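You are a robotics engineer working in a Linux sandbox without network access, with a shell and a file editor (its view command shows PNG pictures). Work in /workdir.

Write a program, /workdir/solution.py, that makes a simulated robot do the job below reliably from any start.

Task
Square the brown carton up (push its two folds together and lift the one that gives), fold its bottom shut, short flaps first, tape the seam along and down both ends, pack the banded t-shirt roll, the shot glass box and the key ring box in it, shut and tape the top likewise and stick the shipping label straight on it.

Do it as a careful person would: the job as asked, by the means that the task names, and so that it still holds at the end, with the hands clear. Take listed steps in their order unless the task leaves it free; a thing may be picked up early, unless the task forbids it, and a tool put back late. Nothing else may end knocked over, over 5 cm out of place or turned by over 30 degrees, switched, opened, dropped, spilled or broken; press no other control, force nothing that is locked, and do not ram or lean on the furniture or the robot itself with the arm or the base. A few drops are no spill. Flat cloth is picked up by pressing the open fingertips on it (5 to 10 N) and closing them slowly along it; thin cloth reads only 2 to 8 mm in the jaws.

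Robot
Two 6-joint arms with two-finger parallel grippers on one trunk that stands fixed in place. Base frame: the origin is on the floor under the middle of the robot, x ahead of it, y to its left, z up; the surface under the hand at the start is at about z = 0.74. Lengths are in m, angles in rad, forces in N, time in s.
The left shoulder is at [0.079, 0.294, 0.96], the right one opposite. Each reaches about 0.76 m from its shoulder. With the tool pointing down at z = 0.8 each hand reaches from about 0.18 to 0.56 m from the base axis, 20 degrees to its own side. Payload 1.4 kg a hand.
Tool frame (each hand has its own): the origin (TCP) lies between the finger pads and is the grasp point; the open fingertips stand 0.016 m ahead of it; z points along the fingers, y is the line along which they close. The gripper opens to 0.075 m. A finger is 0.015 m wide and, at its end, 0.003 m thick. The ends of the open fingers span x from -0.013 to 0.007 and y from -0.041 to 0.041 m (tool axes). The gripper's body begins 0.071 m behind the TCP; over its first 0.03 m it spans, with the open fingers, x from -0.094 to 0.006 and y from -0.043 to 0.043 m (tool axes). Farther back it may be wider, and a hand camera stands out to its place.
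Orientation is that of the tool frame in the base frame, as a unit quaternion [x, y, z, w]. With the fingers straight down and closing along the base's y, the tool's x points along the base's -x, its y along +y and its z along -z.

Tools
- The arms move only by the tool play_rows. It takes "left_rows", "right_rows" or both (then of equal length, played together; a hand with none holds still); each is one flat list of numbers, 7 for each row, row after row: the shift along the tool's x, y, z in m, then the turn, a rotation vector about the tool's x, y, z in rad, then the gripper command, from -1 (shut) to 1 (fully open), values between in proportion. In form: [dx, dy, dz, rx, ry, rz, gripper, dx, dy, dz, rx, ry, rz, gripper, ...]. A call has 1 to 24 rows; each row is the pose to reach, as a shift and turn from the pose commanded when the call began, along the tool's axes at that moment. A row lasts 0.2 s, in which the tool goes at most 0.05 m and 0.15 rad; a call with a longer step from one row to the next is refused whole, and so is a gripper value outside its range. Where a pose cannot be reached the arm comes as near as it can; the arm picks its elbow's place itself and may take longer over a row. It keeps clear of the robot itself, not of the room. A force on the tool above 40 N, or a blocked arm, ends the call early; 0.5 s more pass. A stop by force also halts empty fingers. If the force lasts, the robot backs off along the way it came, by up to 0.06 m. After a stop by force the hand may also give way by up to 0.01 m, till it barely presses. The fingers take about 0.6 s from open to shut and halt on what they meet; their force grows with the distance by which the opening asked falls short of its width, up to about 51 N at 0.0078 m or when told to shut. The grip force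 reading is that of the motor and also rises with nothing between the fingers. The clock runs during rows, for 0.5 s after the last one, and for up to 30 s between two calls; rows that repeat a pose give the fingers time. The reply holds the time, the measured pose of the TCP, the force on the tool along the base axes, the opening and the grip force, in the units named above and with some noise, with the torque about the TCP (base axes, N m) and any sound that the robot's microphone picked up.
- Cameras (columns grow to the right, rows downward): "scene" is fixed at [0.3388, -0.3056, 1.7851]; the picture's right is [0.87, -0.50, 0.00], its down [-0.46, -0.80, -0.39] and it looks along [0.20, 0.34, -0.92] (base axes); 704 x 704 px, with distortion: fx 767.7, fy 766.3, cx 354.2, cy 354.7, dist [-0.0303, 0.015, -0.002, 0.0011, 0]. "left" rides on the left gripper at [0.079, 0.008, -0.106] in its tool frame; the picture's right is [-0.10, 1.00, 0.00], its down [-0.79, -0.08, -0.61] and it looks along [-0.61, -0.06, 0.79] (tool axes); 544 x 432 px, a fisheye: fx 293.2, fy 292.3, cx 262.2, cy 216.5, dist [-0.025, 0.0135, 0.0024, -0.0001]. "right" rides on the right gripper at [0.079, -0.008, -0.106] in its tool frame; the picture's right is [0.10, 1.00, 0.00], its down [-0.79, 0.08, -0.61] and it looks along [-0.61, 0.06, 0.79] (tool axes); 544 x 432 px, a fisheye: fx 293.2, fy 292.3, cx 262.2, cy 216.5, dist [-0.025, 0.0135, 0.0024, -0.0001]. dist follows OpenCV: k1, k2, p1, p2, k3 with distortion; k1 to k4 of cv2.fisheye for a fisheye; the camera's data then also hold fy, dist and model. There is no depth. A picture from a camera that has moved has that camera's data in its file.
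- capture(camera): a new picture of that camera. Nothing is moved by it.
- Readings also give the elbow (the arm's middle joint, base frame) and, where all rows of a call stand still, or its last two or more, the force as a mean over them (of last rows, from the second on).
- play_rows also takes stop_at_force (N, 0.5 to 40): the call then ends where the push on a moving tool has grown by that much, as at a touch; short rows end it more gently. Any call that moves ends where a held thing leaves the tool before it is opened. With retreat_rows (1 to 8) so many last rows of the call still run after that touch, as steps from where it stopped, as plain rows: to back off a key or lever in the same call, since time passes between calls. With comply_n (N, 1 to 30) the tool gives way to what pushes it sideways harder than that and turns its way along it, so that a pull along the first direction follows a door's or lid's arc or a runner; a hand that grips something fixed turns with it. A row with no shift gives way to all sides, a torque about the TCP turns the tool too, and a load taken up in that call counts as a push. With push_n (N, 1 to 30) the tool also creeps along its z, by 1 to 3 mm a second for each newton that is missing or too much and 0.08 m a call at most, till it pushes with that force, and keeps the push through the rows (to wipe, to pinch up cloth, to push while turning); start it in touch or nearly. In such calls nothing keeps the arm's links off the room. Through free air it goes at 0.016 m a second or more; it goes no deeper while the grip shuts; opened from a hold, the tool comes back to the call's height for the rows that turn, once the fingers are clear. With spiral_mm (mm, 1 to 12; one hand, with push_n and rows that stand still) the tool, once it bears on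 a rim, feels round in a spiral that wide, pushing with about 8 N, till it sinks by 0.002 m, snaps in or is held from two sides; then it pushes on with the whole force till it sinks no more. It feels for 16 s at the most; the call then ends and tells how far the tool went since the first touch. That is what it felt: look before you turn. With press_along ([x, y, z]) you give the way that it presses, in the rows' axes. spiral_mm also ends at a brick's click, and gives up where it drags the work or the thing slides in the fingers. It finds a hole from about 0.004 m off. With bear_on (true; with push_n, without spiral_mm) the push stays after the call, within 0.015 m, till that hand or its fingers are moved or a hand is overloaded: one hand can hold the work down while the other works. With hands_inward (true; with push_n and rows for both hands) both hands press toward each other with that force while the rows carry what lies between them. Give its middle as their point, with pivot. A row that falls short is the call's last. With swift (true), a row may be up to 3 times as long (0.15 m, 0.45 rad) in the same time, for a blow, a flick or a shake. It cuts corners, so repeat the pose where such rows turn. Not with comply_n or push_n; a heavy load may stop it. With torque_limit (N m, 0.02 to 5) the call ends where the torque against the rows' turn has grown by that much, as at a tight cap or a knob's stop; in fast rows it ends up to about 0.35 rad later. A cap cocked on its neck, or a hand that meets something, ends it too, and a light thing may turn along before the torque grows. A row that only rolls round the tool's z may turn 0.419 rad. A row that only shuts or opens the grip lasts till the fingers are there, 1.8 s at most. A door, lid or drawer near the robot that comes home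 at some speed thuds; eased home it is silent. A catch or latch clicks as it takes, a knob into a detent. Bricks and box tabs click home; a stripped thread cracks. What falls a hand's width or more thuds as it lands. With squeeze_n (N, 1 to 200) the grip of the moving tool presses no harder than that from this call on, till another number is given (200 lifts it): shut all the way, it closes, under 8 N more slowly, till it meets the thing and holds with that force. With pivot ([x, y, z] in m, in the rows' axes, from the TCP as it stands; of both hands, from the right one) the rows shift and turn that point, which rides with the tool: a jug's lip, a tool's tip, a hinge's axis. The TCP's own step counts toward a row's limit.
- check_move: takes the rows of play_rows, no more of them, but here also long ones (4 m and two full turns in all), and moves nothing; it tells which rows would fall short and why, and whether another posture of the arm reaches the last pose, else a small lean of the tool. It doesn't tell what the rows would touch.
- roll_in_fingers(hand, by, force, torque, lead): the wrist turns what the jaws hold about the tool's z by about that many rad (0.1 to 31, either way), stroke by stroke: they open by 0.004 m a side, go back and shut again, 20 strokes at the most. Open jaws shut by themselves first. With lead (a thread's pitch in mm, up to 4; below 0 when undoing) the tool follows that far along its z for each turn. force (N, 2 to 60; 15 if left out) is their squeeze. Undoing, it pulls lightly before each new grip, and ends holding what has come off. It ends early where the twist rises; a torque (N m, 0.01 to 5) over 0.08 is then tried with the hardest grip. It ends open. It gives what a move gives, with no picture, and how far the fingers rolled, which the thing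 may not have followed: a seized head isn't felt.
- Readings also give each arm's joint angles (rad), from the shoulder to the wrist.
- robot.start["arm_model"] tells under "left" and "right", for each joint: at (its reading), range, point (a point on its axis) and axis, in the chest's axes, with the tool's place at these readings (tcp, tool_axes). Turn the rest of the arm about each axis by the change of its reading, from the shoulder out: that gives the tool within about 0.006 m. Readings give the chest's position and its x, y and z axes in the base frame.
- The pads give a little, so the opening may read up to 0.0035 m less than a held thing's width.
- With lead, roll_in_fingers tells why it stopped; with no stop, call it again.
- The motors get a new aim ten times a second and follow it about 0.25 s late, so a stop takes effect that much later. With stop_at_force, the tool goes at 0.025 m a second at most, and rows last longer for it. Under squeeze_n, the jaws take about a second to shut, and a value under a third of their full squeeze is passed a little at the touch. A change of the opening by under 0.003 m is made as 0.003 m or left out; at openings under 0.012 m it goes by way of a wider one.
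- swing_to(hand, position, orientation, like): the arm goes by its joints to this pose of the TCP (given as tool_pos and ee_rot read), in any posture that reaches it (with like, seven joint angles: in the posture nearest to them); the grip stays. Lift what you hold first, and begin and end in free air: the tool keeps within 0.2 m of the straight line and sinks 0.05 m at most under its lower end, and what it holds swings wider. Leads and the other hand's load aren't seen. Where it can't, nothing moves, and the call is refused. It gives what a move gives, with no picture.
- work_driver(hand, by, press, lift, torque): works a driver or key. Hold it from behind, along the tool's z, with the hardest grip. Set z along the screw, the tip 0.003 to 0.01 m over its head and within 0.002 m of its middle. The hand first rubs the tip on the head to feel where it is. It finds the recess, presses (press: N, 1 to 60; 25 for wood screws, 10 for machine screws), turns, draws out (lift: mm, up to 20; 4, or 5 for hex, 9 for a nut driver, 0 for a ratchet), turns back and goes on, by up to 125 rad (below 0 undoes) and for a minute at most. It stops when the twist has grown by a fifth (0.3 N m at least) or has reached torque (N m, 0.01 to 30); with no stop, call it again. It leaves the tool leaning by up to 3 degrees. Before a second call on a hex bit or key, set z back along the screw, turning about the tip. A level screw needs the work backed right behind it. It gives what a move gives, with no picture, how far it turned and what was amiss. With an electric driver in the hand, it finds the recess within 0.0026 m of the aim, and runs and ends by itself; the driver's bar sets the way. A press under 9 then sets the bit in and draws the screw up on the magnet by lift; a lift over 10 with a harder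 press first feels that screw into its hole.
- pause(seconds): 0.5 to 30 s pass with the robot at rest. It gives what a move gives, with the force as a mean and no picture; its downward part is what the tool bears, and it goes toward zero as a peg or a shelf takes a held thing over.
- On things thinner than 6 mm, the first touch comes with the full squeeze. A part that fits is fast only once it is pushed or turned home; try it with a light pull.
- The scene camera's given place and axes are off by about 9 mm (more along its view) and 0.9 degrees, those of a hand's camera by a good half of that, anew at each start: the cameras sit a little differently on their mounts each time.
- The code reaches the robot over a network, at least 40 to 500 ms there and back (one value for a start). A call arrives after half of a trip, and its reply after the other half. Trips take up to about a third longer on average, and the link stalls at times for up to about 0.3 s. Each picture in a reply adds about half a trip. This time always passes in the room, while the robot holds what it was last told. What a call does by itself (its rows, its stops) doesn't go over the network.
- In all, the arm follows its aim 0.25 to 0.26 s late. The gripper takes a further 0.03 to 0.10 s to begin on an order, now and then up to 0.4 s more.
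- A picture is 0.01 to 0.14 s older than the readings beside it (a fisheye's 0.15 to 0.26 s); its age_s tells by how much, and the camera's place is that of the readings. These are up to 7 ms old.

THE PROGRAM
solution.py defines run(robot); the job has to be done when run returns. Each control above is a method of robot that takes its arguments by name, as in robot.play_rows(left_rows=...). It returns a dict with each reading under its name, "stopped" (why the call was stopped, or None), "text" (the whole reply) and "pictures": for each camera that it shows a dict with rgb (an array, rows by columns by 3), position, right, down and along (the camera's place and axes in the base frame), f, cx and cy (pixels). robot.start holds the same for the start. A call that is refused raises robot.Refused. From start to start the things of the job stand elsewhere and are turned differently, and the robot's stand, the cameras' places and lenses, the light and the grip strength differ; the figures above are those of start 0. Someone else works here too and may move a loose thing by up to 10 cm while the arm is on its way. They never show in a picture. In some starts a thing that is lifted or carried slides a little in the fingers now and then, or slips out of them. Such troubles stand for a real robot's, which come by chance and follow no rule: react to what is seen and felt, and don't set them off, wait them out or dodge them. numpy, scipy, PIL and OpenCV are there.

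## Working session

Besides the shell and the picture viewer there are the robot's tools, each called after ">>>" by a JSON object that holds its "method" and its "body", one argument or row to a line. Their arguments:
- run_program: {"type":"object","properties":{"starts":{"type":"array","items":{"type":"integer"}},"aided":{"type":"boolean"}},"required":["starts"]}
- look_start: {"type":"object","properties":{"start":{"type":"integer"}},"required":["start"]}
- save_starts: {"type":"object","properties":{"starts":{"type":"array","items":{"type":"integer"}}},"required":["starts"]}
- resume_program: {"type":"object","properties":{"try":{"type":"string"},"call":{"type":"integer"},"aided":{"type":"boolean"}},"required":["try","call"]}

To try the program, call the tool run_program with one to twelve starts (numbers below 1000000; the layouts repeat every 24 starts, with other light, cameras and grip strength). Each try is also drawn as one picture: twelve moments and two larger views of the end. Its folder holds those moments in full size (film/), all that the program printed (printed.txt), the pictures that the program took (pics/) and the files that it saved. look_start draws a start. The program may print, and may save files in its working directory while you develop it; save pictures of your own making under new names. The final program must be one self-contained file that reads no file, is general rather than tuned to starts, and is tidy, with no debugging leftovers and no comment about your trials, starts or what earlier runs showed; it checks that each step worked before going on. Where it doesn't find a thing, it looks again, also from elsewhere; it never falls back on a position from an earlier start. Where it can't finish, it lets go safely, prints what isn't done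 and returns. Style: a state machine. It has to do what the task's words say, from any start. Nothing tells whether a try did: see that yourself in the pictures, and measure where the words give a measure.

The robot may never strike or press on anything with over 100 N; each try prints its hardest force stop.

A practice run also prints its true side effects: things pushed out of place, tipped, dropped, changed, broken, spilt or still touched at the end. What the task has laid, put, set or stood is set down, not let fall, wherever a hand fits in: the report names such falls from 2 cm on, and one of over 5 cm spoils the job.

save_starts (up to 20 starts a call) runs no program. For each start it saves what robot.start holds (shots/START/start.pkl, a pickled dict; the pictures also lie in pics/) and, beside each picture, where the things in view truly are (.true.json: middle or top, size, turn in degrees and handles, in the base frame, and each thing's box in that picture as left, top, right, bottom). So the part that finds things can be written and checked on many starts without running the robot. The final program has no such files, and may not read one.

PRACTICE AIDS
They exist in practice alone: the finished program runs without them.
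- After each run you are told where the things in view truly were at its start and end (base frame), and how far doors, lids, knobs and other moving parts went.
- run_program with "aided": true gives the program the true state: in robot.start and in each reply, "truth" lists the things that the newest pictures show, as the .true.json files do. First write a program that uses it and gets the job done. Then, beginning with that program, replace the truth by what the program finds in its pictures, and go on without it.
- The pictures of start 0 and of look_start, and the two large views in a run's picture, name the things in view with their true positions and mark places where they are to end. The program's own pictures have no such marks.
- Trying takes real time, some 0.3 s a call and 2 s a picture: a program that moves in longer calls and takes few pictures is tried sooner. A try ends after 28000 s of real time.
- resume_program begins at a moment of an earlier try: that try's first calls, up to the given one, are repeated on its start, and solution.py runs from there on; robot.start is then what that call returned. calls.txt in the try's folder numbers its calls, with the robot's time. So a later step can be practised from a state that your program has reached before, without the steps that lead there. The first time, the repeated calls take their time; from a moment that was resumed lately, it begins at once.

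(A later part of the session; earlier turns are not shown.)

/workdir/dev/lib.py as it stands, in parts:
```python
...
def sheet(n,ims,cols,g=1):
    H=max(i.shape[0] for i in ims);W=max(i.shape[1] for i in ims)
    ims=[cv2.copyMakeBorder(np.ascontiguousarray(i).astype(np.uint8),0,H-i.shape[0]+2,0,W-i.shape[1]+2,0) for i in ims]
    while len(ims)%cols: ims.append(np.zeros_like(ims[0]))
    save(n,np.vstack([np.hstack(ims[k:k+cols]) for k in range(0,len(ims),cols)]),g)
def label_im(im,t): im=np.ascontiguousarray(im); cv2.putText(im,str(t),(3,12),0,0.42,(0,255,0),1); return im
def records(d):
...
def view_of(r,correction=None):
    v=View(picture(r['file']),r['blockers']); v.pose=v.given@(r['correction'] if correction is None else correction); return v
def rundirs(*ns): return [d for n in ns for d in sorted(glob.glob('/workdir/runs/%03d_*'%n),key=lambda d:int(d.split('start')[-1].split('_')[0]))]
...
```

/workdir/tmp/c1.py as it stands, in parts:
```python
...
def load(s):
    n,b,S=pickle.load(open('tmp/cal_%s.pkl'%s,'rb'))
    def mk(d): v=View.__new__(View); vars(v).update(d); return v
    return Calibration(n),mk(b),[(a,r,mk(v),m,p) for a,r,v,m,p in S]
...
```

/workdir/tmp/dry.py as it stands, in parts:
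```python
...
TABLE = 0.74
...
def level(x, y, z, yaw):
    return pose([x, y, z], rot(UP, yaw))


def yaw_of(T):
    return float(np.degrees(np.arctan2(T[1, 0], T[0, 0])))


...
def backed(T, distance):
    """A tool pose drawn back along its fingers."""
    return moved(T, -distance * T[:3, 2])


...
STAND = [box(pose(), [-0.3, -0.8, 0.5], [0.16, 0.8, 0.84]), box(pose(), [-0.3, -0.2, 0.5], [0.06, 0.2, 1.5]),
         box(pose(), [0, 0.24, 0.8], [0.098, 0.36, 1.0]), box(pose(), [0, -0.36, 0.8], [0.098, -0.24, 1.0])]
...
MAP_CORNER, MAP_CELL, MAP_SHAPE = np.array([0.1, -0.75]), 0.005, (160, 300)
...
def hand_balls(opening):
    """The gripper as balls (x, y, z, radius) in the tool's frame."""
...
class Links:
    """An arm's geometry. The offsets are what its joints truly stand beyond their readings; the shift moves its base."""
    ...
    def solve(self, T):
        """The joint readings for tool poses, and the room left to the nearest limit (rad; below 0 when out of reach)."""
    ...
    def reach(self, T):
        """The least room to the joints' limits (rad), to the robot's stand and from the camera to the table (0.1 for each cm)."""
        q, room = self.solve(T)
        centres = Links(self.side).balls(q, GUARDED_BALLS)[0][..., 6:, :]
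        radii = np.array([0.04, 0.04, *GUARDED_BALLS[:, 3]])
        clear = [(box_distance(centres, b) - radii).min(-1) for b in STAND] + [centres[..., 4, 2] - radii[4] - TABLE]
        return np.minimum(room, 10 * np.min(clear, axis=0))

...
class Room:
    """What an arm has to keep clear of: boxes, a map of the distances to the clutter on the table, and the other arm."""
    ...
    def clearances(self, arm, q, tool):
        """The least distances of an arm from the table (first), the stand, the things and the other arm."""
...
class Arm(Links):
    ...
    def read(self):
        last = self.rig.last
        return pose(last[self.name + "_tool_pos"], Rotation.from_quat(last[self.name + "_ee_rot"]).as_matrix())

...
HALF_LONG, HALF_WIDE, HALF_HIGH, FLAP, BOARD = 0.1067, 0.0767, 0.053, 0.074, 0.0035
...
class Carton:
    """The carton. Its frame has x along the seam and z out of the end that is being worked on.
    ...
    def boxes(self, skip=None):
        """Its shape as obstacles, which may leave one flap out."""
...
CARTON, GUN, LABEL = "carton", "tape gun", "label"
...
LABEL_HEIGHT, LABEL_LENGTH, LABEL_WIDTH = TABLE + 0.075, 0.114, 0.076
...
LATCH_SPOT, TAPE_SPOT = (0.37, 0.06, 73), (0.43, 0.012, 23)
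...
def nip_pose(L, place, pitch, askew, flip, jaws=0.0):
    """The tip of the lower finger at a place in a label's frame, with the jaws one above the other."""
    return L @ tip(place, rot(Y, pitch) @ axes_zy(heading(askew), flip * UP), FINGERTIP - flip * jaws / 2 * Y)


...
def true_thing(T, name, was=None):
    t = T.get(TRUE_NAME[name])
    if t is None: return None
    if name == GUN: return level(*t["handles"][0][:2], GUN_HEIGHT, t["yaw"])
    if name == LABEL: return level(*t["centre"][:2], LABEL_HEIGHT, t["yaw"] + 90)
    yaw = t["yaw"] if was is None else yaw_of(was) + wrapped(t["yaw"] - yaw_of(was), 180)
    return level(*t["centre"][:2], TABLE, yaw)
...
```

```bash
cd /workdir; cat src/4_camera.py; sed -n '/^class Eyes/,$p' src/6_calibration.py; cat dev/lib.py; ls runs | tail -8
```

```text
# ----------------------------------------------------------------------------------------------------------- cameras

def tones(rgb):
    """Lightness, redness and yellowness, on scales on which the light's strength and colour only add a constant."""
    mix = np.array([[1 / 3, 1 / 3, 1 / 3], [2, -2, 0], [1, 1, -2]], np.float32)
    return np.log(np.asarray(rgb, np.float32) + 10) @ mix.T


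class View:
    """A picture with its camera's lens, its pose as given and as corrected, and the balls (centres, radii) in its way."""

    def __init__(self, picture, blockers=None):
        self.rgb = np.ascontiguousarray(picture["rgb"]).astype(np.uint8)
        U, _, Vt = np.linalg.svd(np.column_stack([picture["right"], picture["down"], picture["along"]]).astype(float))
        self.given = self.pose = pose(picture["position"], U @ Vt)
        self.focal = np.array([picture["f"], picture.get("fy", picture["f"])], float)
        self.centre = np.array([picture["cx"], picture["cy"]], float)
        self.lens = np.array([*picture.get("dist", []), 0, 0, 0, 0, 0], float)[:5]
        self.fisheye = picture.get("model") == "fisheye"
        self.blockers = blockers
        self.tones = cv2.GaussianBlur(tones(self.rgb), (0, 0), 1.0 if self.fisheye else 0.7)
        self.brown = self.tones @ np.float32([0, 0.5, 1])

    @property
    def eye(self):
        return self.pose[:3, 3]

    def project(self, points):
        p, k = (np.asarray(points, float) - self.eye) @ self.pose[:3, :3], self.lens
        if self.fisheye:
            r = np.maximum(np.hypot(p[..., 0], p[..., 1]), 1e-9)
            angle = np.minimum(np.arctan2(r, p[..., 2]), 1.6)
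            a2 = angle * angle
            bent = p[..., :2] * (angle * (1 + a2 * (k[0] + a2 * (k[1] + a2 * (k[2] + a2 * k[3])))) / r)[..., None]
        else:
            x, y = (np.clip(p[..., i] / np.maximum(p[..., 2], 1e-3), -1.5, 1.5) for i in (0, 1))
            r2 = x * x + y * y
            radial = 1 + r2 * (k[0] + r2 * (k[1] + r2 * k[4]))
            bent = np.stack([x * radial + 2 * k[2] * x * y + k[3] * (r2 + 2 * x * x),
                             y * radial + k[2] * (r2 + 2 * y * y) + 2 * k[3] * x * y], -1)
        return bent * self.focal + self.centre

    def sample(self, image, points):
        """The values of a picture-sized image where the points show."""
        pixels = self.project(points).astype(np.float32)
        flat = np.resize(pixels.reshape(-1, 2), (-(-pixels.size // 2048), 1024, 2))
        values = cv2.remap(image, flat, None, cv2.INTER_LINEAR, borderMode=cv2.BORDER_REPLICATE)
        return values.reshape(-1, *image.shape[2:])[:pixels.size // 2].reshape(pixels.shape[:-1] + image.shape[2:])

    def outside(self, points, border=3):
        pixels = self.project(points)
        return ((pixels < border) | (pixels > np.array(self.rgb.shape[1::-1]) - 1 - border)).any(-1)

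    def hidden(self, points, balls):
        """Which points lie behind one of the balls."""
        rays = np.asarray(points) - self.eye
        lengths = np.linalg.norm(rays, axis=-1, keepdims=True)
        centres = balls[0] - self.eye
        along = np.clip(rays @ centres.T / lengths, 0, lengths)
        return ((centres ** 2).sum(-1) - 2 * along * (rays @ centres.T) / lengths + along ** 2 < balls[1] ** 2).any(-1)

    def shows(self, points):
        return ~self.outside(points) & ~self.hidden(points, self.blockers)

    def behind(self, points, shape, margin=0.0):
        """Which points lie in or behind a box."""
        T, half = shape
        start = apply(inv(T), self.eye)
        step = apply(inv(T), points) - start + 1e-12
        a, b = (-half - margin - start) / step, (half + margin - start) / step
        enter, leave = np.minimum(a, b).max(-1), np.maximum(a, b).min(-1)
        return (enter < leave) & (enter < 1) & (leave > 0)


class Eyes:
    """The three cameras, brought into line with the arms."""

    def __init__(self, rig):
        self.rig, self.calibration, self.last = rig, Calibration(), None

    def scene(self):
        centres, radii = zip(*[arm.shape() for arm in self.rig.arms])
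        self.last = self.calibration.correct(View(self.rig.picture("scene"), (np.vstack(centres), np.hstack(radii) + 0.008)))
        return self.last

    def hand(self, arm):
        picture = self.rig.picture(arm.name)
        centres, radii = zip([part[8:22] for part in arm.shape()], arm.other.shape())
        return self.calibration.correct(View(picture, (np.vstack(centres), np.hstack(radii))), arm.side, arm.read)

    def hidden(self, points, arm, T=None):
        """The share of the points that an arm hides from the scene camera."""
        centres, radii = arm.shape(T)
        return self.last.hidden(points, (centres, radii + 0.008)).mean()


import glob,json,pickle,os,sys,time
exec(compile("".join(open(f).read() for f in sorted(glob.glob('/workdir/src/*.py'))),'src','exec'))
np.set_printoptions(precision=3, suppress=True, linewidth=220)
def picture(p):
    p=p.replace('.png',''); d=json.load(open(p+'.json')); d['rgb']=cv2.imread(p+'.png')[...,::-1]; return d
def save(n,im,g=1): cv2.imwrite(f'/workdir/tmp/{n}.png',(255*(np.clip(im,0,255)[...,::-1]/255.)**g).astype(np.uint8))
def sheet(n,ims,cols,g=1):
    H=max(i.shape[0] for i in ims);W=max(i.shape[1] for i in ims)
    ims=[cv2.copyMakeBorder(np.ascontiguousarray(i).astype(np.uint8),0,H-i.shape[0]+2,0,W-i.shape[1]+2,0) for i in ims]
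    while len(ims)%cols: ims.append(np.zeros_like(ims[0]))
    save(n,np.vstack([np.hstack(ims[k:k+cols]) for k in range(0,len(ims),cols)]),g)
def label_im(im,t): im=np.ascontiguousarray(im); cv2.putText(im,str(t),(3,12),0,0.42,(0,255,0),1); return im
def records(d):
    out=[]
    with open(d+'/views.pkl','rb') as f:
        while True:
            try: out.append(pickle.load(f))
            except EOFError: break
    files=sorted([f for f in glob.glob(d+'/pics/*.png') if not os.path.basename(f).startswith('000')],key=lambda f:int(os.path.basename(f).split('_')[0]))
    ns=[r['n'] for r in out if r['kind']=='view']; file=dict(zip(ns[::-1],files[::-1]))
    for r in out:
        r['file']=file.get(r['n']); r['dir']=d; r['args']=[Carton(*a[1:]) if isinstance(a,tuple) and a and isinstance(a[0],str) and a[0]=='carton' else a for a in r['args']]
        r['T']={t['name'].replace('brown carton ',''):t for t in r['truth']}
    return out
def view_of(r,correction=None):
    v=View(picture(r['file']),r['blockers']); v.pose=v.given@(r['correction'] if correction is None else correction); return v
def rundirs(*ns): return [d for n in ns for d in sorted(glob.glob('/workdir/runs/%03d_*'%n),key=lambda d:int(d.split('start')[-1].split('_')[0]))]
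_h=open('/workdir/dev/harness.py').read(); exec(_h[_h.index('TRUE_NAME ='):_h.index('def plain')])
def true_camera(v,T,report=False):
    """correction of the scene camera from things with truth"""
    P,U=[],[]
    for n in (*GOODS,LABEL):
        t=true_thing(T,n)
        if t is None: continue
        sp,l=LOOKS[n].find(v,t[:2,3]-0.04,t[:2,3]+0.04)
        if l>0.75:
            z=np.median(LOOKS[n].points[:,2]); P.append([*t[:2,3],z]); U.append(v.project([sp[0],sp[1],z]))
    P,U=np.array(P),np.array(U); keep=v.pose
    def res(c):
        v.pose=v.given@pose(c[:3]*[0.006,0.006,0.012],Rotation.from_rotvec(0.009*c[3:]).as_matrix())
        return np.concatenate([((v.project(P)-U)/0.6).ravel(),c])
    r=res(least_squares(res,np.zeros(6)).x); C=inv(v.given)@v.pose; v.pose=keep
    if report: print('   true cam',len(P),'px rms %.2f'%(0.6*np.sqrt((r[:-6]**2).mean())),r[-6:])
    return C
def on_level(v,px,z):
    p=np.array([0.4,0,z])
    for _ in range(8):
        J=np.column_stack([(v.project(p+1e-4*e)-v.project(p))/1e-4 for e in (X,Y)]); p[:2]+=np.linalg.solve(J,px-v.project(p))
    return p

HANDS=("left","right"); SIDE={"left":1.0,"right":-1.0}
084_start8
085_start7
086_start0
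086_start3
086_start5
086_start7
086_start8
086_start9
```

```bash
cd /workdir; sed -n '/== label #487/,$p' runs/086_start0/log.txt | cut -c1-220; grep -n " label " runs/086_start0/moves.txt | cut -c1-170 | head -50
```

```text
== label #487 t=950
  #488 scene find_thing label [ 0.694 -0.1    0.815] yaw -29.0 | off [-4.1 -0.5  0. ] 0.0 (0.6s)
  #489 scene find_carton c [0.426 0.015 0.793] yaw 24.4 up 1.00 shear -0 flaps [90. 90. 90. 90.] | off [-3.  -1.8  1. ] 0.2 shear 0 flaps [ 0. -0.  0. -0.] (0.1s)
label 25 [20, -1]
label print [-54.938  32.625] 63.9375 0.411
label print [-56.188  33.   ] 63.4375 0.4113
label print [-28.813 -45.5  ] -28.3125 0.382
label print [-28.25  -95.625] -18.0625 0.3471
label print [-18.063 -16.   ] 3.4375 0.3622
** TROUBLE label #508 the label is not to be seen ['label:2047', 'search:1249']
== label #514 t=999
  #515 scene find_thing label [ 0.694 -0.099  0.815] yaw -29.0 | off [-4.2 -0.4  0. ] 0.0 (0.6s)
  #517 scene find_carton c [0.437 0.002 0.793] yaw 36.3 up 1.00 shear -0 flaps [90. 90. 90. 90.] | off [-3.1 -1.8  1. ] 0.3 shear 0 flaps [ 0. -0.  0. -0.] (0.1s)
label 25 [10, -1]
label print [-47.313  37.625] 56.625 0.3026
label print [-62.438  49.5  ] 47.0 0.3527
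label print [-33.875 -35.125] -32.625 0.3718
label print [-45.   -32.25] -49.5 0.2664
label print [39.687  1.625] 57.3125 0.2364
label print [-18.625 -13.75 ] -4.625 0.3482
   >> #534 left hand out of reach, approached as far as the arm can: row 7 (row 7: the arm would meet the other arm; short by 0.014 m and 0.0
** TROUBLE label #537 the label is not to be seen ['label:2047', 'search:1249']
== label #543 t=1052
  #544 scene find_thing label [ 0.694 -0.1    0.815] yaw -29.0 | off [-4.1 -0.5  0. ] 0.0 (0.6s)
  #546 scene find_carton c [0.44  0.002 0.793] yaw 39.3 up 1.00 shear 0 flaps [90. 90. 90. 90.] | off [-3.2 -1.9  1. ] 0.5 shear 0 flaps [ 0. -0.  0. -0.] (0.1s)
label 25 [10, -1]
label print [-59.5  46.5] 50.5 0.3097
label print [-64.375  48.   ] 47.1875 0.3437
label print [-36.438 -33.125] -31.625 0.3742
label print [-46.125 -32.   ] -47.5 0.2411
label print [ 78. -20.] 53.0 0.3331
label print [-20.312  -4.875] -2.8125 0.33
label print [-68.563 -50.125] -50.0 0.392
** TROUBLE label #565 the label is not to be seen ['label:2047', 'search:1249']
== label #571 t=1104
  #572 scene find_thing label [ 0.694 -0.099  0.815] yaw -29.0 | off [-4.1 -0.4  0. ] 0.0 (0.6s)
  #574 scene find_carton c [0.443 0.003 0.793] yaw 41.9 up 1.00 shear 0 flaps [90. 90. 90. 90.] | off [-2.9 -1.6  1. ] 0.3 shear 0 flaps [ 0. -0.  0. -0.] (0.1s)
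label 25 [10, -1]
label print [-72.625  62.25 ] 36.0 0.3735
label print [-71.375  60.25 ] 37.125 0.3926
label print [-36. -34.] -32.5 0.3428
label print [-53.875 -35.25 ] -20.625 0.254
label print [ 76. -26.] 40.0 0.319
label print [-17. -16.] 2.375 0.3366
label print [-67.063 -50.875] -48.4375 0.3928
** TROUBLE label #593 the label is not to be seen ['label:2047', 'search:1249']
== END label #599 t=1157
383:#490 label 2039 r 14 at [610 -77 854] F [-3 -2  5] q [ 0.61  0.96  0.    1.51 -0.38  2.25 -1.07] gap 0.0394
384:#491 label 2040 r 5 at [645 -74 840] F [-5 -1  3] q [ 0.58  1.09  0.    1.3  -0.34  2.22 -1.1 ] gap 0.0394
385:#492 label 2041 r 5 at [646 -74 840] F [-3  0  3] q [ 0.58  1.09  0.    1.3  -0.34  2.22 -1.11] gap 0.0
386:#493 label 2042 r 12 at [618 -64 935] F [ 1  1 -1] q [ 0.62  0.84  0.    1.33 -0.04  2.24 -1.08] gap 0.0
387:#494 label 2044 r 11 at [398  19 943] F [1 1 1] q [ 0.87  0.2   0.    2.4  -0.63  1.64 -1.41] gap 0.0
388:#496 label 2047 l 16 at [ 181  511 1003] F [2 0 0] q [-1.05 -0.23  0.    1.93  1.14  1.57 -0.02] gap 0.0598
389:#498 label 2047 l 17 at [ 383   84 1026] F [ 1  0 -1] q [ 0.59  0.11  0.    1.58  0.89  1.56 -0.02] gap 0.0748
390:#500 label 2047 l 4 at [ 500   74 1027] F [-3  2 -3] q [ 0.47  0.58  0.    0.94  1.06  1.57 -0.02] gap 0.0748
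391:#502 label 2047 l 8 at [ 311   86 1025] F [ 5 -2  4] q [ 0.7  -0.11  0.    1.81  0.89  1.56 -0.02] gap 0.0748
392:#504 label 2047 l 5 at [ 376  193 1025] F [-1  0 -1] q [ 0.33 -0.1   0.    1.8   0.89  1.57 -0.01] gap 0.0748
393:#506 label 2047 l 8 at [ 392  -36 1028] F [0 0 0] q [ 0.79  0.46  0.    1.11  1.    1.57 -0.01] gap 0.0748
394:#508 label 2047 l 14 at [ 285  383 1002] F [2 0 1] q [-0.35 -0.23  0.    1.94  1.14  1.57 -0.  ] gap 0.0748
395:#509 label None l 1 at [ 285  382 1003] F [0 1 1] q [-0.34 -0.24  0.    1.94  1.14  1.57 -0.  ] gap 0.0748
396:#510 label None l 5 at [ 285  382 1003] F [1 2 0] q [-0.34 -0.24  0.    1.94  1.14  1.57 -0.  ] gap 0.0748
397:#511 label None l 4 at [ 272  377 1059] F [-1  0 -3] q [-0.34 -0.24  0.    1.71  1.37  1.57  0.  ] gap 0.0748
398:#512 label None r 1 at [398  18 942] F [ 1  1 -1] q [ 0.87  0.2   0.    2.4  -0.63  1.64 -1.41] gap 0.0
399:#513 label None r 5 at [397  18 943] F [1 1 0] q [ 0.87  0.2   0.    2.4  -0.62  1.64 -1.41] gap 0.0201
400:#514 label None r 4 at [369 -11 977] F [ 2  5 -1] q [ 0.88 -0.05  0.    2.51 -0.48  1.65 -1.41] gap 0.0201
401:#516 label 2019 r 20 at [ 295 -302 1004] F [-4  0 -4] q [ 0.   -0.23  0.    1.93  1.17  1.58 -0.01] gap 0.0201
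402:#518 label 2039 r 14 at [615 -67 856] F [-3 -4  3] q [ 0.64  1.09  0.    1.18 -0.04  2.44 -0.95] gap 0.0398
403:#519 label 2040 r 5 at [647 -70 841] F [0 1 2] q [ 0.61  1.22  0.    1.   -0.03  2.4  -1.01] gap 0.0398
404:#520 label 2041 r 5 at [647 -69 841] F [-4 -2  3] q [ 0.61  1.22  0.    0.99 -0.02  2.4  -1.01] gap 0.0
405:#521 label 2042 r 12 at [619 -62 935] F [ 1 -1 -2] q [ 0.65  0.99  0.    1.02  0.26  2.42 -0.97] gap 0.0
406:#522 label 2044 r 13 at [407   5 941] F [ 1 -1  1] q [ 0.81  0.19  0.    2.42 -0.62  1.56 -1.52] gap 0.0
407:#524 label 2047 l 7 at [ 178  509 1001] F [1 0 1] q [-1.05 -0.24  0.    1.95  1.13  1.57 -0.01] gap 0.0748
408:#526 label 2047 l 17 at [ 388   72 1026] F [ 3 -1  2] q [ 0.61  0.15  0.    1.54  0.9   1.57 -0.01] gap 0.0748
409:#528 label 2047 l 4 at [ 469   81 1059] F [-2  1 -2] q [ 0.49  0.47  0.    0.98  1.13  1.57 -0.02] gap 0.0748
410:#530 label 2047 l 6 at [ 315   77 1027] F [ 1 -1  2] q [ 0.72 -0.08  0.    1.77  0.89  1.57 -0.02] gap 0.0748
411:#532 label 2047 l 5 at [ 380  183 1026] F [1 0 1] q [ 0.35 -0.07  0.    1.77  0.89  1.57 -0.01] gap 0.0748
412:#534 label 2047 l 8 at [ 402  -34 1031] F [-2  2 -2] q [ 0.77  0.5   0.    1.05  1.03  1.57 -0.01] gap 0.0748
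413:#537 label 2047 l 14 at [ 290  386 1000] F [1 0 1] q [-0.35 -0.21  0.    1.93  1.13  1.57 -0.01] gap 0.0748
414:#538 label None l 1 at [292 386 999] F [-4 -1 -2] q [-0.34 -0.21  0.    1.93  1.12  1.57 -0.02] gap 0.0748
415:#539 label None l 5 at [291 386 999] F [0 1 0] q [-0.35 -0.2   0.    1.93  1.12  1.57 -0.02] gap 0.0748
416:#540 label None l 4 at [ 281  381 1053] F [-3 -1 -6] q [-0.34 -0.21  0.    1.71  1.34  1.57 -0.01] gap 0.0748
417:#541 label None r 1 at [407   4 940] F [1 0 0] q [ 0.8   0.19  0.    2.43 -0.62  1.56 -1.52] gap 0.0
418:#542 label None r 5 at [407   4 940] F [0 1 0] q [ 0.8   0.19  0.    2.43 -0.62  1.56 -1.52] gap 0.0201
419:#543 label None r 4 at [380 -25 974] F [ 2  2 -1] q [ 0.8  -0.06  0.    2.53 -0.48  1.56 -1.52] gap 0.0201
420:#545 label 2019 r 21 at [ 296 -303 1003] F [ 0  0 -1] q [-0.   -0.23  0.    1.93  1.16  1.58 -0.02] gap 0.0201
421:#547 label 2039 r 14 at [616 -67 855] F [-3 -4  4] q [ 0.64  1.09  0.    1.18 -0.04  2.44 -0.95] gap 0.0398
422:#548 label 2040 r 5 at [647 -70 840] F [-9 -5  4] q [ 0.61  1.22  0.    0.99 -0.02  2.4  -1.01] gap 0.0398
423:#549 label 2041 r 5 at [648 -69 840] F [1 2 4] q [ 0.61  1.22  0.    0.99 -0.03  2.39 -1.01] gap 0.0
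424:#550 label 2042 r 12 at [619 -63 933] F [ 0 -2 -2] q [ 0.64  0.99  0.    1.02  0.26  2.41 -0.97] gap 0.0
425:#551 label 2044 r 14 at [411   1 941] F [0 1 1] q [ 0.76  0.18  0.    2.43 -0.62  1.47 -1.56] gap 0.0
426:#553 label 2047 l 7 at [182 509 999] F [ 0 -2 -3] q [-1.04 -0.23  0.    1.95  1.13  1.57 -0.01] gap 0.0748
427:#555 label 2047 l 17 at [ 391   73 1024] F [ 3  0 -2] q [ 0.6   0.16  0.    1.53  0.89  1.57 -0.02] gap 0.0748
428:#557 label 2047 l 4 at [ 470   81 1057] F [-3  1 -2] q [ 0.49  0.47  0.    0.99  1.12  1.57 -0.02] gap 0.0748
429:#559 label 2047 l 6 at [ 315   78 1024] F [1 0 0] q [ 0.72 -0.08  0.    1.78  0.88  1.57 -0.02] gap 0.0748
430:#561 label 2047 l 5 at [ 383  184 1023] F [-1  0  0] q [ 0.35 -0.07  0.    1.78  0.86  1.57 -0.02] gap 0.0748
431:#563 label 2047 l 7 at [ 346    6 1087] F [ 2 -2  3] q [ 0.8   0.26  0.    1.15  1.17  1.57 -0.02] gap 0.0748
432:#565 label 2047 l 13 at [286 385 999] F [ 3 -1  0] q [-0.35 -0.22  0.    1.95  1.13  1.57 -0.01] gap 0.0748
```

```bash
cd /workdir; python3 - <<'E'
exec(open('dev/lib.py').read())
d=rundirs(86)[0]
R={r['n']:r for r in records(d) if r['kind']=='view'}
ims=[label_im(view_of(R[n]).rgb[100:500,150:650],n) for n in (489,495,517)]
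sheet('a',ims,3,0.8)
E
```

```text
(no output)
```

View /workdir/tmp/a.png

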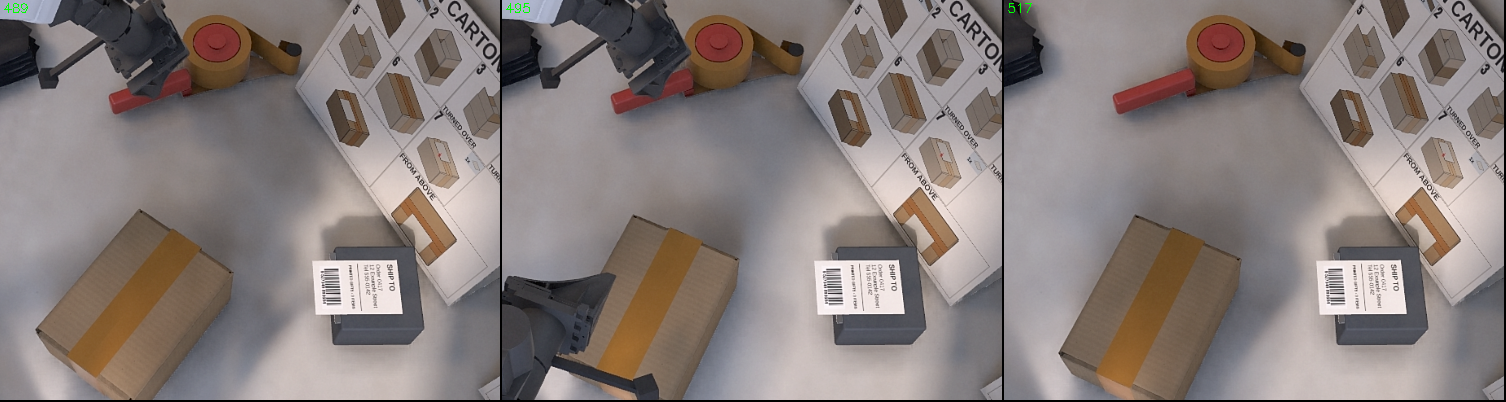

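```bash
cd /workdir; cat dev/dryrun; cat dev/dryall; cat dev/build; ls shots/0 shots/0/pics; cat src/1_geometry.py | sed -n 1,138p | grep -n "^def\|^class" 
```

```text
#!/usr/bin/env python3
# dryrun start... : runs the dev build against a robot that goes where it is told
import sys,json,pickle,glob,time
src="".join(open(f).read() for f in sorted(glob.glob('/workdir/src/*.py')))+open('/workdir/dev/harness.py').read()
open('/workdir/tmp/dry.py','w').write(src)
exec(compile(src,'/workdir/tmp/dry.py','exec')); DRY=True; MAX_TROUBLES=0
for a in sys.argv[1:]:
    if '=' in a: exec(a)
QUIET=globals().get('QUIET',True)
def note(*a):
    if not QUIET or str(a[0]).startswith(('!!','**','== END','Trace',*globals().get('SHOW',()))): print('   ',*a)
HANDS=('left','right')
class Fake:
    Refused=KeyError
    def __init__(s,n):
        s.start=pickle.load(open(f'/workdir/shots/{n}/start.pkl','rb')); s.state=dict(s.start); s.truth=[]; s.t=0
        for c in ('left','right','scene'): s.truth+=json.load(open(f'/workdir/shots/{n}/pics/000_{c}.true.json'))['things']
        s.T={h:pose(s.start[h+'_tool_pos'],Rotation.from_quat(s.start[h+'_ee_rot']).as_matrix()) for h in HANDS}
    def play_rows(s,**kw):
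        for h in HANDS:
            if h+'_rows' in kw:
                r=np.reshape(kw[h+'_rows'],(-1,7)); s.T[h]=T=s.T[h]@pose(r[-1,:3],Rotation.from_rotvec(r[-1,3:6]).as_matrix())
                gap=(r[-1,6]+1)*0.0375
                if gap==0:
                    f=sys._getframe()
                    while f and f.f_code.co_name!='pick_up': f=f.f_back
                    gap=f.f_locals['width'] if f else s.state[h+'_finger_gap'] if getattr(JOB,h).held else 0.0025
                s.state={**s.state,h+'_tool_pos':T[:3,3],h+'_ee_rot':Rotation.from_matrix(T[:3,:3]).as_quat(),h+'_finger_gap':gap}
        s.t+=0.2*len(r)+0.7
        return {**s.state,'text':'heard: rip rip','stopped':None,'time':s.t}
    def capture(s,camera): return {**s.state,'pictures':s.start['pictures'],'truth':s.truth,'time':s.t}
def dry_check(rig,paths):
    n=len(next(iter(paths.values()))); P={h:np.array(paths.get(h,[h.goal]*n)) for h in rig.arms}
    B={h:h.balls(h.solve(P[h])[0],h.tool) for h in rig.arms}; L,R=B.values()
    D=(np.linalg.norm(L[0][:,:,None]-R[0][:,None],axis=-1)-L[1][:,None]-R[1]); d=D.min()
    if d<-0.004: note('!!ARMS',JOB.state,where(),round(d,3),[int(i) for i in np.unravel_index(D.argmin(),D.shape)])
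    if JOB.carton is None: return
    for h in paths:
        for name,T in JOB.places.items():
            c=min((box_distance(B[h][0],b)-B[h][1]).min() for b in thing_boxes(name,T))
            g=sys._getframe(); mine=set()
            while g:
                if g.f_code.co_name in('pick_up','set_down'): mine.add(g.f_locals['name'])
                g=g.f_back
            if c<0.0 and name not in mine and not (h.held and h.held.name==name) and not (name==LABEL and JOB.state=='label'): note('!!HIT',JOB.state,where(),h.name,name,round(c,3))
        c=(Room([],JOB.clutter).distances(B[h][0])[...,0]-B[h][1]).min()
        if c<-0.002: note('!!CLUTTER',JOB.state,where(),h.name,round(c,3))
_p2=Rig.play
def _ideal(self,paths,pushes=None,**o):
    _p2(self,paths,pushes,**o)
    for a in paths:
        G=a.goal; f=sys._getframe()
        while f and f.f_code.co_name!='tape': f=f.f_back
        if f and 'along' not in f.f_locals: f=None
        if f and a.held and 'hold' in f.f_locals and f.f_locals['s']>0.118: G=raised(G,-0.006)
        if f and a.held and a.push@f.f_locals['along']>3.9 and 'wall' not in f.f_locals: G=moved(G,-0.011*f.f_locals['along'])
        if f and a.held and a.push[2]<-3.9 and 'top' not in f.f_locals: G=raised(G,0.0065)
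        if f and a.held and 2.4<a.push@f.f_locals['along']<2.6 and f.f_locals['z']>0.006: G=moved(G,0.018*f.f_locals['along'])
        if JOB.state=='prise' and a.name=='right' and G[2,3]>0.79: G=raised(G,-0.01)
        T=Links(a.side).forward(a.solve(G)[0])[0]
        self.robot._r.state=self.last={**self.last,a.name+'_tool_pos':T[:3,3],a.name+'_ee_rot':Rotation.from_matrix(T[:3,:3]).as_quat()}
Rig.play=_ideal
def _cal(self):
    for arm in self.arms: self.rest(arm,55)
    for arm in self.arms:
        for T in Links(arm.side).forward(CALIBRATION_POSTURES)[0]: self.travel(arm,T,0.0,0.015)
        self.rest(arm,55)
    dice=np.random.default_rng(SEED); self.eyes.calibration=Calibration(np.concatenate([np.zeros(6),*[np.r_[np.zeros(6),ERR*np.clip(dice.normal(size=9),-1.6,1.6)] for _ in 'lr']]))
    for arm in self.arms: arm.adopt(self.eyes.calibration.links[arm.side])
    return 'survey'
Job.calibrate=_cal; ERR=globals().get('ERR',1.0); USE_TRUTH={"flat","carton","thing","gun","label"}
def find_carton(view,guess,*a): return guess
_ft=find_thing
def find_thing(view,name,was=None,*a):
    if was is not None: return was
    T=MAPS[SEED][1][name] if SEED in MAPS else _ft(view,name)
    if T is None: T=_real['find_thing'](view,name)
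    return level(0.56,0.31,GUN_HEIGHT,0) if T is None and name==GUN else T
MAPS=pickle.load(open('/workdir/tmp/maps.pkl','rb'))
def clutter_map(views,boxes):
    cells=grid(*[c+MAP_CELL*np.arange(n) for c,n in zip(MAP_CORNER,MAP_SHAPE)]); o=OFFSET
    x,y=(cells-o).T
    bad=((x>0.445)&(y<-0.29))|((y>0.48)&(x>0.28)&(x<0.52))|((x>0.735)&(y<0.25))
    if SEED in MAPS: bad=(MAPS[SEED][0].ravel()==0)&(cells[:,0]>0.22)&~((cells[:,0]<0.425+o[0])&(cells[:,1]<-0.25))
    return cv2.distanceTransform((~bad).reshape(MAP_SHAPE).astype(np.uint8),cv2.DIST_L2,5)*MAP_CELL
for a in sys.argv[1:]:
    if '=' in a: continue
    SEED=int(a); f=Fake(int(a)); w=np.array([t['centre'][:2] for t in f.truth if t['name']=='silicone wrap'] or [[0.472,-0.315]])
    OFFSET=np.array([w[:,0].min()-0.472,w[:,1].max()+0.315]); t0=time.time(); print('start',a,OFFSET)
    try: run(f)
    except Exception: pass
    print('    cpu %.0f'%(time.time()-t0))
#!/bin/bash
cd /workdir; A=("$@"); H=$(( (${#A[@]}+1)/2 ))
timeout 570 dev/dryrun $X ${A[@]:0:$H} > tmp/o1.txt & sleep 1; timeout 570 dev/dryrun $X ${A[@]:$H} > tmp/o2.txt; wait
cat tmp/o1.txt tmp/o2.txt | grep -v "cpu \|== END None" | cut -c1-150 | awk '{k=$1 $2 $3 $4; if($1=="start"){delete seen} if(!(k in seen))print; seen[k]=1}'
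#!/usr/bin/env python3
# build [run:call] [NAME=value ...]   -> dev solution.py
import sys,glob,base64,py_compile
s="".join(open(f).read() for f in sorted(glob.glob('/workdir/src/*.py')))+open('/workdir/dev/harness.py').read()
for a in sys.argv[1:]:
    if '=' in a: s+=a+"\n"
    elif a.endswith('.py'): s+=open(a).read()
    else:
        r,*st,n=a.split(':'); f=glob.glob('/workdir/runs/%03d_start%s/ck_%04d_*.pkl'%(int(r),st[0] if st else '*',int(n)))[0]
        s+='RESUME = %r\n'%base64.b64encode(open(f,'rb').read()).decode(); print('resume',f.split('/')[-2],'call',int(n),f.split('/')[-1])
open('/workdir/solution.py','w').write(s); py_compile.compile('/workdir/solution.py',doraise=True)
shots/0:
pics
start.pkl

shots/0/pics:
000_left.json
000_left.png
000_left.true.json
000_right.json
000_right.png
000_right.true.json
000_scene.json
000_scene.png
000_scene.true.json
18:class Trouble(Exception):
29:def sin(degrees):
33:def cos(degrees):
37:def unit(v):
42:def heading(degrees):
46:def rot(axis, degrees):
50:def axes_zx(z, x):
57:def axes_zy(z, y):
63:def pose(place=ORIGIN, axes=np.eye(3)):
69:def level(x, y, z, yaw):
73:def yaw_of(T):
77:def wrapped(degrees, period=360):
81:def moved(T, shift):
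85:def raised(T, height):
89:def backed(T, distance):
94:def inv(T):
98:def apply(T, points):
102:def apart(A, B):
107:def near(A, B, distance, angle):
112:def blend(A, B, t):
117:def grid(*ranges):
122:def box(T, low, high):
128:def box_distance(points, shape):
134:def box_points(shape, count=2):
```

```bash
cd /workdir; cat > tmp/nip.py <<'E'
exec(open('/workdir/dev/lib.py').read())
MAPS=pickle.load(open('/workdir/tmp/maps.pkl','rb'))
arm=Links(-1.0)
end=np.array([-LABEL_LENGTH/2+0.017,0,0])
carton=Carton(level(*TAPE_SPOT[:2],TABLE+HALF_HIGH,TAPE_SPOT[2]),0,(90,)*4,(90,)*4)
for s in range(24):
    T={}
    for c in ('left','right','scene'):
        for t in json.load(open(f'shots/{s}/pics/000_{c}.true.json'))['things']: T[t['name']]=t
    L=true_thing(T,LABEL)
    if L is None: print(s,None); continue
    room=Room(carton.boxes(),np.ones(MAP_SHAPE))
    out=[]
    for pitch in (25,35,45,55,65):
        best=(-9,)
        for askew in range(-30,41,10):
            for flip in (1,-1):
                P=np.array([backed(nip_pose(L,end,pitch,askew,flip),0.04),nip_pose(L,end,pitch,askew,flip)])
                r=arm.reach(P).min(); c=room.clearances(arm,arm.solve(P)[0],hand_balls(0.04))[:,1+len(STAND)+1:].min()
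                best=max(best,(min(r,0.1+15*c,0.3)-0.002*abs(askew),askew,flip,r,c))
        out.append("%3d %2d r%.2f c%4.0f"%(best[1],best[2],best[3],1000*best[4]))
    print(s,L[:2,3],round(yaw_of(L)),' | '.join(out))
E
python3 tmp/nip.py
```

```text
0 [ 0.698 -0.099] -29  30  1 r0.13 c   3 |  10 -1 r0.27 c  -1 |  20 -1 r0.47 c  17 |  30 -1 r0.58 c  34 |  30 -1 r0.28 c  49
1 [ 0.681 -0.152] 0  10  1 r0.42 c  25 |   0  1 r0.34 c  24 |   0  1 r0.32 c  41 |   0  1 r0.30 c  56 |   0  1 r0.30 c  70
2 [ 0.649 -0.244] -14   0 -1 r0.77 c  28 |   0 -1 r0.85 c  58 |   0 -1 r0.90 c  79 |   0 -1 r0.93 c  96 |   0 -1 r0.64 c 106
3 [ 0.696 -0.292] -12   0  1 r0.38 c 101 |   0  1 r0.35 c 118 |   0  1 r0.33 c 138 |   0  1 r0.32 c 155 |   0  1 r0.31 c 169
4 [ 0.712 -0.179] 6   0  1 r0.48 c  50 |   0  1 r0.48 c  63 |   0  1 r0.48 c  75 |   0  1 r0.47 c  87 |   0  1 r0.19 c  99
5 [ 0.622 -0.125] 0  30  1 r0.44 c  24 |  10  1 r0.34 c  19 |  10  1 r0.32 c  38 |  10 -1 r0.83 c  23 |   0 -1 r0.72 c  22
6 [ 0.644 -0.137] 8  10  1 r0.48 c  17 |   0  1 r0.43 c  17 |   0  1 r0.43 c  33 |   0  1 r0.42 c  48 |   0  1 r0.42 c  60
7 [ 0.492 -0.28 ] -13   0 -1 r0.28 c  47 |   0 -1 r0.38 c  51 |   0 -1 r0.54 c  61 |   0 -1 r0.72 c  70 |   0 -1 r0.93 c  81
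8 [ 0.598 -0.227] 7   0  1 r0.46 c  52 |   0  1 r0.55 c  64 |   0  1 r0.56 c  76 |   0  1 r0.56 c  88 |   0  1 r0.57 c  99
9 [ 0.65  -0.209] -26  20 -1 r0.74 c  20 |   0 -1 r0.80 c  22 |   0 -1 r0.87 c  41 |   0 -1 r0.54 c  58 |  10 -1 r0.57 c  83
10 [ 0.699 -0.296] -13   0  1 r0.37 c 104 |   0  1 r0.34 c 121 |   0  1 r0.32 c 141 |   0  1 r0.30 c 159 |   0  1 r0.30 c 173
11 [ 0.624 -0.251] 37   0  1 r0.70 c 164 |   0  1 r0.82 c 165 |   0  1 r0.96 c 166 |   0  1 r0.99 c 167 |   0  1 r0.61 c 167
12 [ 0.664 -0.368] -11   0  1 r0.48 c 159 |   0  1 r0.48 c 173 |   0  1 r0.48 c 191 |   0  1 r0.48 c 209 |   0  1 r0.48 c 223
13 [ 0.637 -0.191] -11  10  1 r0.32 c  22 |   0 -1 r0.89 c  20 |   0 -1 r0.94 c  38 |   0 -1 r0.98 c  48 |   0 -1 r0.64 c  60
14 [ 0.641 -0.197] 4   0  1 r0.47 c  36 |   0  1 r0.46 c  50 |   0  1 r0.46 c  63 |   0  1 r0.45 c  76 |   0  1 r0.45 c  89
15 [ 0.619 -0.3  ] 10   0  1 r0.61 c 131 |   0  1 r0.71 c 141 |   0  1 r0.74 c 149 |   0  1 r0.77 c 158 |   0  1 r0.78 c 166
16 [ 0.648 -0.232] 27   0  1 r0.78 c 128 |   0  1 r0.86 c 131 |   0  1 r0.92 c 135 |   0  1 r0.95 c 139 |   0  1 r0.61 c 143
17 [ 0.657 -0.2  ] -30  30 -1 r0.63 c  25 |   0 -1 r0.74 c  14 |   0 -1 r0.58 c  35 |  10 -1 r0.71 c  61 |  10 -1 r0.36 c  76
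18 [ 0.653 -0.15 ] 12   0  1 r0.51 c  19 |   0  1 r0.52 c  32 |   0  1 r0.52 c  46 |   0  1 r0.52 c  59 |   0  1 r0.53 c  70
19 [ 0.599 -0.257] -16   0 -1 r0.74 c  19 |   0 -1 r0.89 c  49 |   0 -1 r0.94 c  70 |   0 -1 r0.98 c  87 |   0 -1 r0.94 c  98
20 [ 0.61  -0.245] 27   0  1 r0.78 c 125 |   0  1 r0.90 c 128 |   0  1 r0.95 c 132 |   0  1 r0.98 c 137 |   0  1 r0.90 c 141
21 [ 0.65 -0.19] -4   0  1 r0.36 c  19 |   0  1 r0.32 c  36 |   0 -1 r0.81 c  51 |   0 -1 r0.84 c  59 |   0 -1 r0.65 c  69
22 [ 0.595 -0.177] -20  30 -1 r0.41 c  12 |  30 -1 r0.68 c  24 |  10 -1 r1.09 c  14 |   0 -1 r1.04 c  18 |   0 -1 r0.76 c  32
23 [ 0.599 -0.224] -2   0  1 r0.42 c  30 |   0  1 r0.40 c  48 |   0  1 r0.38 c  62 |   0  1 r0.38 c  77 |   0  1 r0.37 c  90
```

```bash
cd /workdir; sed -n '/== return_gun #503/,$p' runs/086_start3/log.txt | cut -c1-200 | head -24; grep " return_gun " runs/086_start3/moves.txt | cut -c1-170 | head -12; grep -h "still_there" runs/086_start*/log.txt | cut -c1-100 | awk '{print}' | sort -k2,2 -k4,5 | head -90
```

```text
== return_gun #503 t=1121
  #505 scene find_thing tape gun [0.547 0.25  0.769] yaw 68.8 | off [-2.2  3.5  0. ] -0.2 (0.4s)
  #507 left still_there tape gun 0.83 [ -3.8 -11.4   1. ]
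  #508 scene still_there tape gun -1.0 None
  #510 scene find_thing tape gun [0.547 0.25  0.769] yaw 69.0 | off [-2.   3.5  0. ] 0.0 (0.4s)
** TROUBLE return_gun #512 the tape gun is not in the jaws ['return_gun:2012', 'move_gun:1703', 'pick_up:1283']
== return_gun #518 t=1150
  #520 scene find_thing tape gun [0.547 0.25  0.769] yaw 69.0 | off [-2.   3.3  0. ] 0.0 (0.5s)
  #522 left still_there tape gun 0.82 [ -3.8 -10.3   1. ]
  #523 scene still_there tape gun -1.0 None
  #525 scene find_thing tape gun [0.547 0.25  0.769] yaw 68.8 | off [-2.2  3.5  0. ] -0.2 (0.4s)
** TROUBLE return_gun #527 the tape gun is not in the jaws ['return_gun:2012', 'move_gun:1703', 'pick_up:1283']
== return_gun #532 t=1176
  #534 scene find_thing tape gun [0.547 0.25  0.769] yaw 69.0 | off [-2.   3.5  0. ] 0.0 (0.4s)
  #536 left still_there tape gun 0.81 [ -4.1 -12.2   0.8]
  #537 scene still_there tape gun -1.0 None
  #539 scene find_thing tape gun [0.547 0.25  0.769] yaw 68.8 | off [-2.2  3.5  0. ] -0.2 (0.4s)
** TROUBLE return_gun #541 the tape gun is not in the jaws ['return_gun:2012', 'move_gun:1703', 'pick_up:1283']
== return_gun #546 t=1202
  #548 scene find_thing tape gun [0.547 0.25  0.769] yaw 69.0 | off [-2.   3.5  0. ] 0.0 (0.4s)
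  #550 left still_there tape gun 0.83 [ -3.8 -11.1   0.8]
  #551 scene still_there tape gun -1.0 None
  #553 scene find_thing tape gun [0.547 0.25  0.769] yaw 69.0 | off [-2.   3.5  0. ] 0.0 (0.4s)
** TROUBLE return_gun #555 the tape gun is not in the jaws ['return_gun:2012', 'move_gun:1703', 'pick_up:1283']
#504 return_gun 2012 l 17 at [ 300  302 1003] F [2 0 0] q [ 0.   -0.23  0.    1.93  1.15  1.58 -0.  ] gap 0.0597
#506 return_gun 2012 l 12 at [545 243 819] F [-2  0  0] q [0.24 0.91 0.   1.17 0.97 2.18 1.41] gap 0.0597
#509 return_gun 2012 l 12 at [ 305  302 1002] F [ 1 -1  1] q [ 0.01 -0.21  0.    1.92  1.13  1.58  0.  ] gap 0.0597
#511 return_gun 2012 l 12 at [545 242 819] F [-3  0  0] q [0.24 0.9  0.   1.18 0.97 2.18 1.41] gap 0.0597
#512 return_gun 2012 l 4 at [566 263 790] F [-6  0  8] q [0.17 0.95 0.   1.21 0.79 2.11 1.31] gap 0.0597
#513 return_gun None l 1 at [565 260 791] F [ 8 -2  1] q [0.18 0.94 0.   1.21 0.79 2.1  1.31] gap 0.0597
#514 return_gun None l 5 at [565 262 791] F [ 2 -1  1] q [0.17 0.94 0.   1.22 0.79 2.1  1.31] gap 0.0597
#515 return_gun None l 5 at [553 243 839] F [ 0  1 -1] q [0.22 0.86 0.   1.17 0.96 2.1  1.36] gap 0.0597
#516 return_gun None r 1 at [ 291 -299 1000] F [0 1 0] q [ 0.   -0.22  0.    1.94  1.17  1.57  0.04] gap 0.0695
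#517 return_gun None r 5 at [ 292 -299 1000] F [0 1 1] q [ 0.   -0.22  0.    1.94  1.17  1.57  0.04] gap 0.0695
#518 return_gun None r 4 at [ 278 -298 1057] F [-3 -1 -6] q [ 0.   -0.23  0.    1.71  1.4   1.57  0.04] gap 0.0695
#519 return_gun 2012 l 11 at [ 300  301 1004] F [1 0 1] q [ 0.01 -0.23  0.    1.92  1.15  1.58  0.01] gap 0.0597
  #289 left still_there t-shirt roll 0.87 [ 1.7  2.4 -0.2]
  #297 left still_there t-shirt roll 0.89 [ 3.6 -0.9 -0.8]
  #316 left still_there t-shirt roll 0.86 [-0.7 -0.6 -0.2]
  #329 left still_there t-shirt roll 0.89 [0.7 1.3 0.5]
  #361 left still_there t-shirt roll 0.87 [-0.7  0.   1. ]
  #64 left still_there t-shirt roll 0.85 [ 0.  -0.6 -2. ]
  #64 left still_there t-shirt roll 0.85 [-0.4 -2.3  0. ]
  #64 left still_there t-shirt roll 0.88 [ 2.4 -0.4  0. ]
  #125 left still_there tape gun 0.56 [-11.1   4.9   1.5]
  #135 left still_there tape gun 0.6 [-8.1  3.   0.8]
  #143 left still_there tape gun 0.57 [-7.7  2.1  3.8]
  #156 left still_there tape gun 0.73 [-2.8  0.8  2.2]
  #169 left still_there tape gun 0.43 [-22.7   0.2   0.5]
  #176 left still_there tape gun 0.62 [-9.8  3.   0.8]
  #219 left still_there tape gun 0.87 [ 2.6 -1.9 -0.8]
  #227 left still_there tape gun 0.89 [ 5.8 -0.4  0.8]
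  #247 left still_there tape gun 0.86 [ 3.  -0.6  0.2]
  #251 left still_there tape gun 0.89 [3.9 0.2 0. ]
  #260 left still_there tape gun 0.88 [ 2.8  0.  -0.2]
  #268 left still_there tape gun 0.89 [ 3.  -1.5  0.5]
  #290 left still_there tape gun 0.89 [4.3 0.  0.2]
  #328 left still_there tape gun 0.88 [3.4 0.6 0.2]
  #388 left still_there tape gun 0.88 [3.2 0.6 0.2]
  #420 left still_there tape gun 0.89 [ 5.8 -0.6  0.8]
  #422 left still_there tape gun 0.86 [ 2.6 -1.3 -0.8]
  #438 left still_there tape gun 0.86 [ 3.2 -0.8  0.5]
  #448 left still_there tape gun 0.88 [3.  0.2 0.2]
  #452 left still_there tape gun 0.88 [3.  0.6 0. ]
  #476 left still_there tape gun 0.93 [ 3.9 -3.9  1.2]
  #478 left still_there tape gun 0.86 [-1.3 -7.7  0. ]
  #486 left still_there tape gun 0.86 [4.1 0.2 0.2]
  #493 left still_there tape gun 0.92 [ 1.1 -4.1  1. ]
  #507 left still_there tape gun 0.83 [ -3.8 -11.4   1. ]
  #522 left still_there tape gun 0.82 [ -3.8 -10.3   1. ]
  #536 left still_there tape gun 0.81 [ -4.1 -12.2   0.8]
  #542 left still_there tape gun 0.96 [ 2.8 -3.   1. ]
  #550 left still_there tape gun 0.83 [ -3.8 -11.1   0.8]
  #100 right still_there key ring box 0.92 [-0.8  1.9  0. ]
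  #104 right still_there key ring box 0.92 [1.5 1.1 0.2]
  #326 right still_there key ring box 0.91 [-0.7  0.  -0.5]
  #329 right still_there key ring box 0.88 [ 1.5 -0.6 -0.8]
  #344 right still_there key ring box 0.9 [ 0.  -0.7  0.2]
  #358 right still_there key ring box 0.91 [-0.9 -0.7  0.2]
  #390 right still_there key ring box 0.9 [-0.2 -1.7 -1. ]
  #77 right still_there key ring box 0.89 [-0.7  0.8  0.2]
  #78 right still_there key ring box 0.91 [-0.9  0.6 -0.2]
  #79 right still_there key ring box 0.92 [ 0.7  0.9 -0.2]
  #88 right still_there key ring box 0.91 [ 0.6  0.8 -0.2]
  #89 right still_there key ring box 0.92 [-0.2  1.5  0. ]
  #307 right still_there shot glass box 0.58 [-2.1  1.3  0.2]
  #312 right still_there shot glass box 0.63 [1.9 0.2 0. ]
  #330 right still_there shot glass box 0.65 [ 0.7 -0.2  0.2]
  #344 right still_there shot glass box 0.63 [-1.1  1.1  0.5]
  #376 right still_there shot glass box 0.71 [0.2 0.4 0.8]
  #65 right still_there shot glass box 0.65 [1.3 0.9 1. ]
  #66 right still_there shot glass box 0.64 [0.8 0.8 1. ]
  #66 right still_there shot glass box 0.68 [-3.6  0.   0.8]
  #76 right still_there shot glass box 0.62 [0.2 1.1 0.8]
  #76 right still_there shot glass box 0.71 [ 0.4 -0.4  0. ]
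  #77 right still_there shot glass box 0.69 [1.9 0.2 0.8]
  #92 right still_there shot glass box 0.64 [-1.1  0.4  0.2]
  #308 scene still_there shot glass box -1.0 None
  #77 scene still_there shot glass box -1.0 None
  #126 scene still_there tape gun 0.92 [ 0.  -0.4 -0.2]
  #136 scene still_there tape gun 0.94 [-0.4  0.  -0.2]
  #144 scene still_there tape gun -1.0 None
  #170 scene still_there tape gun 0.8 [ 1.7 -0.8  0. ]
  #177 scene still_there tape gun 0.9 [-1.1 -0.4 -0.2]
  #508 scene still_there tape gun -1.0 None
  #523 scene still_there tape gun -1.0 None
  #537 scene still_there tape gun -1.0 None
  #551 scene still_there tape gun -1.0 None
```

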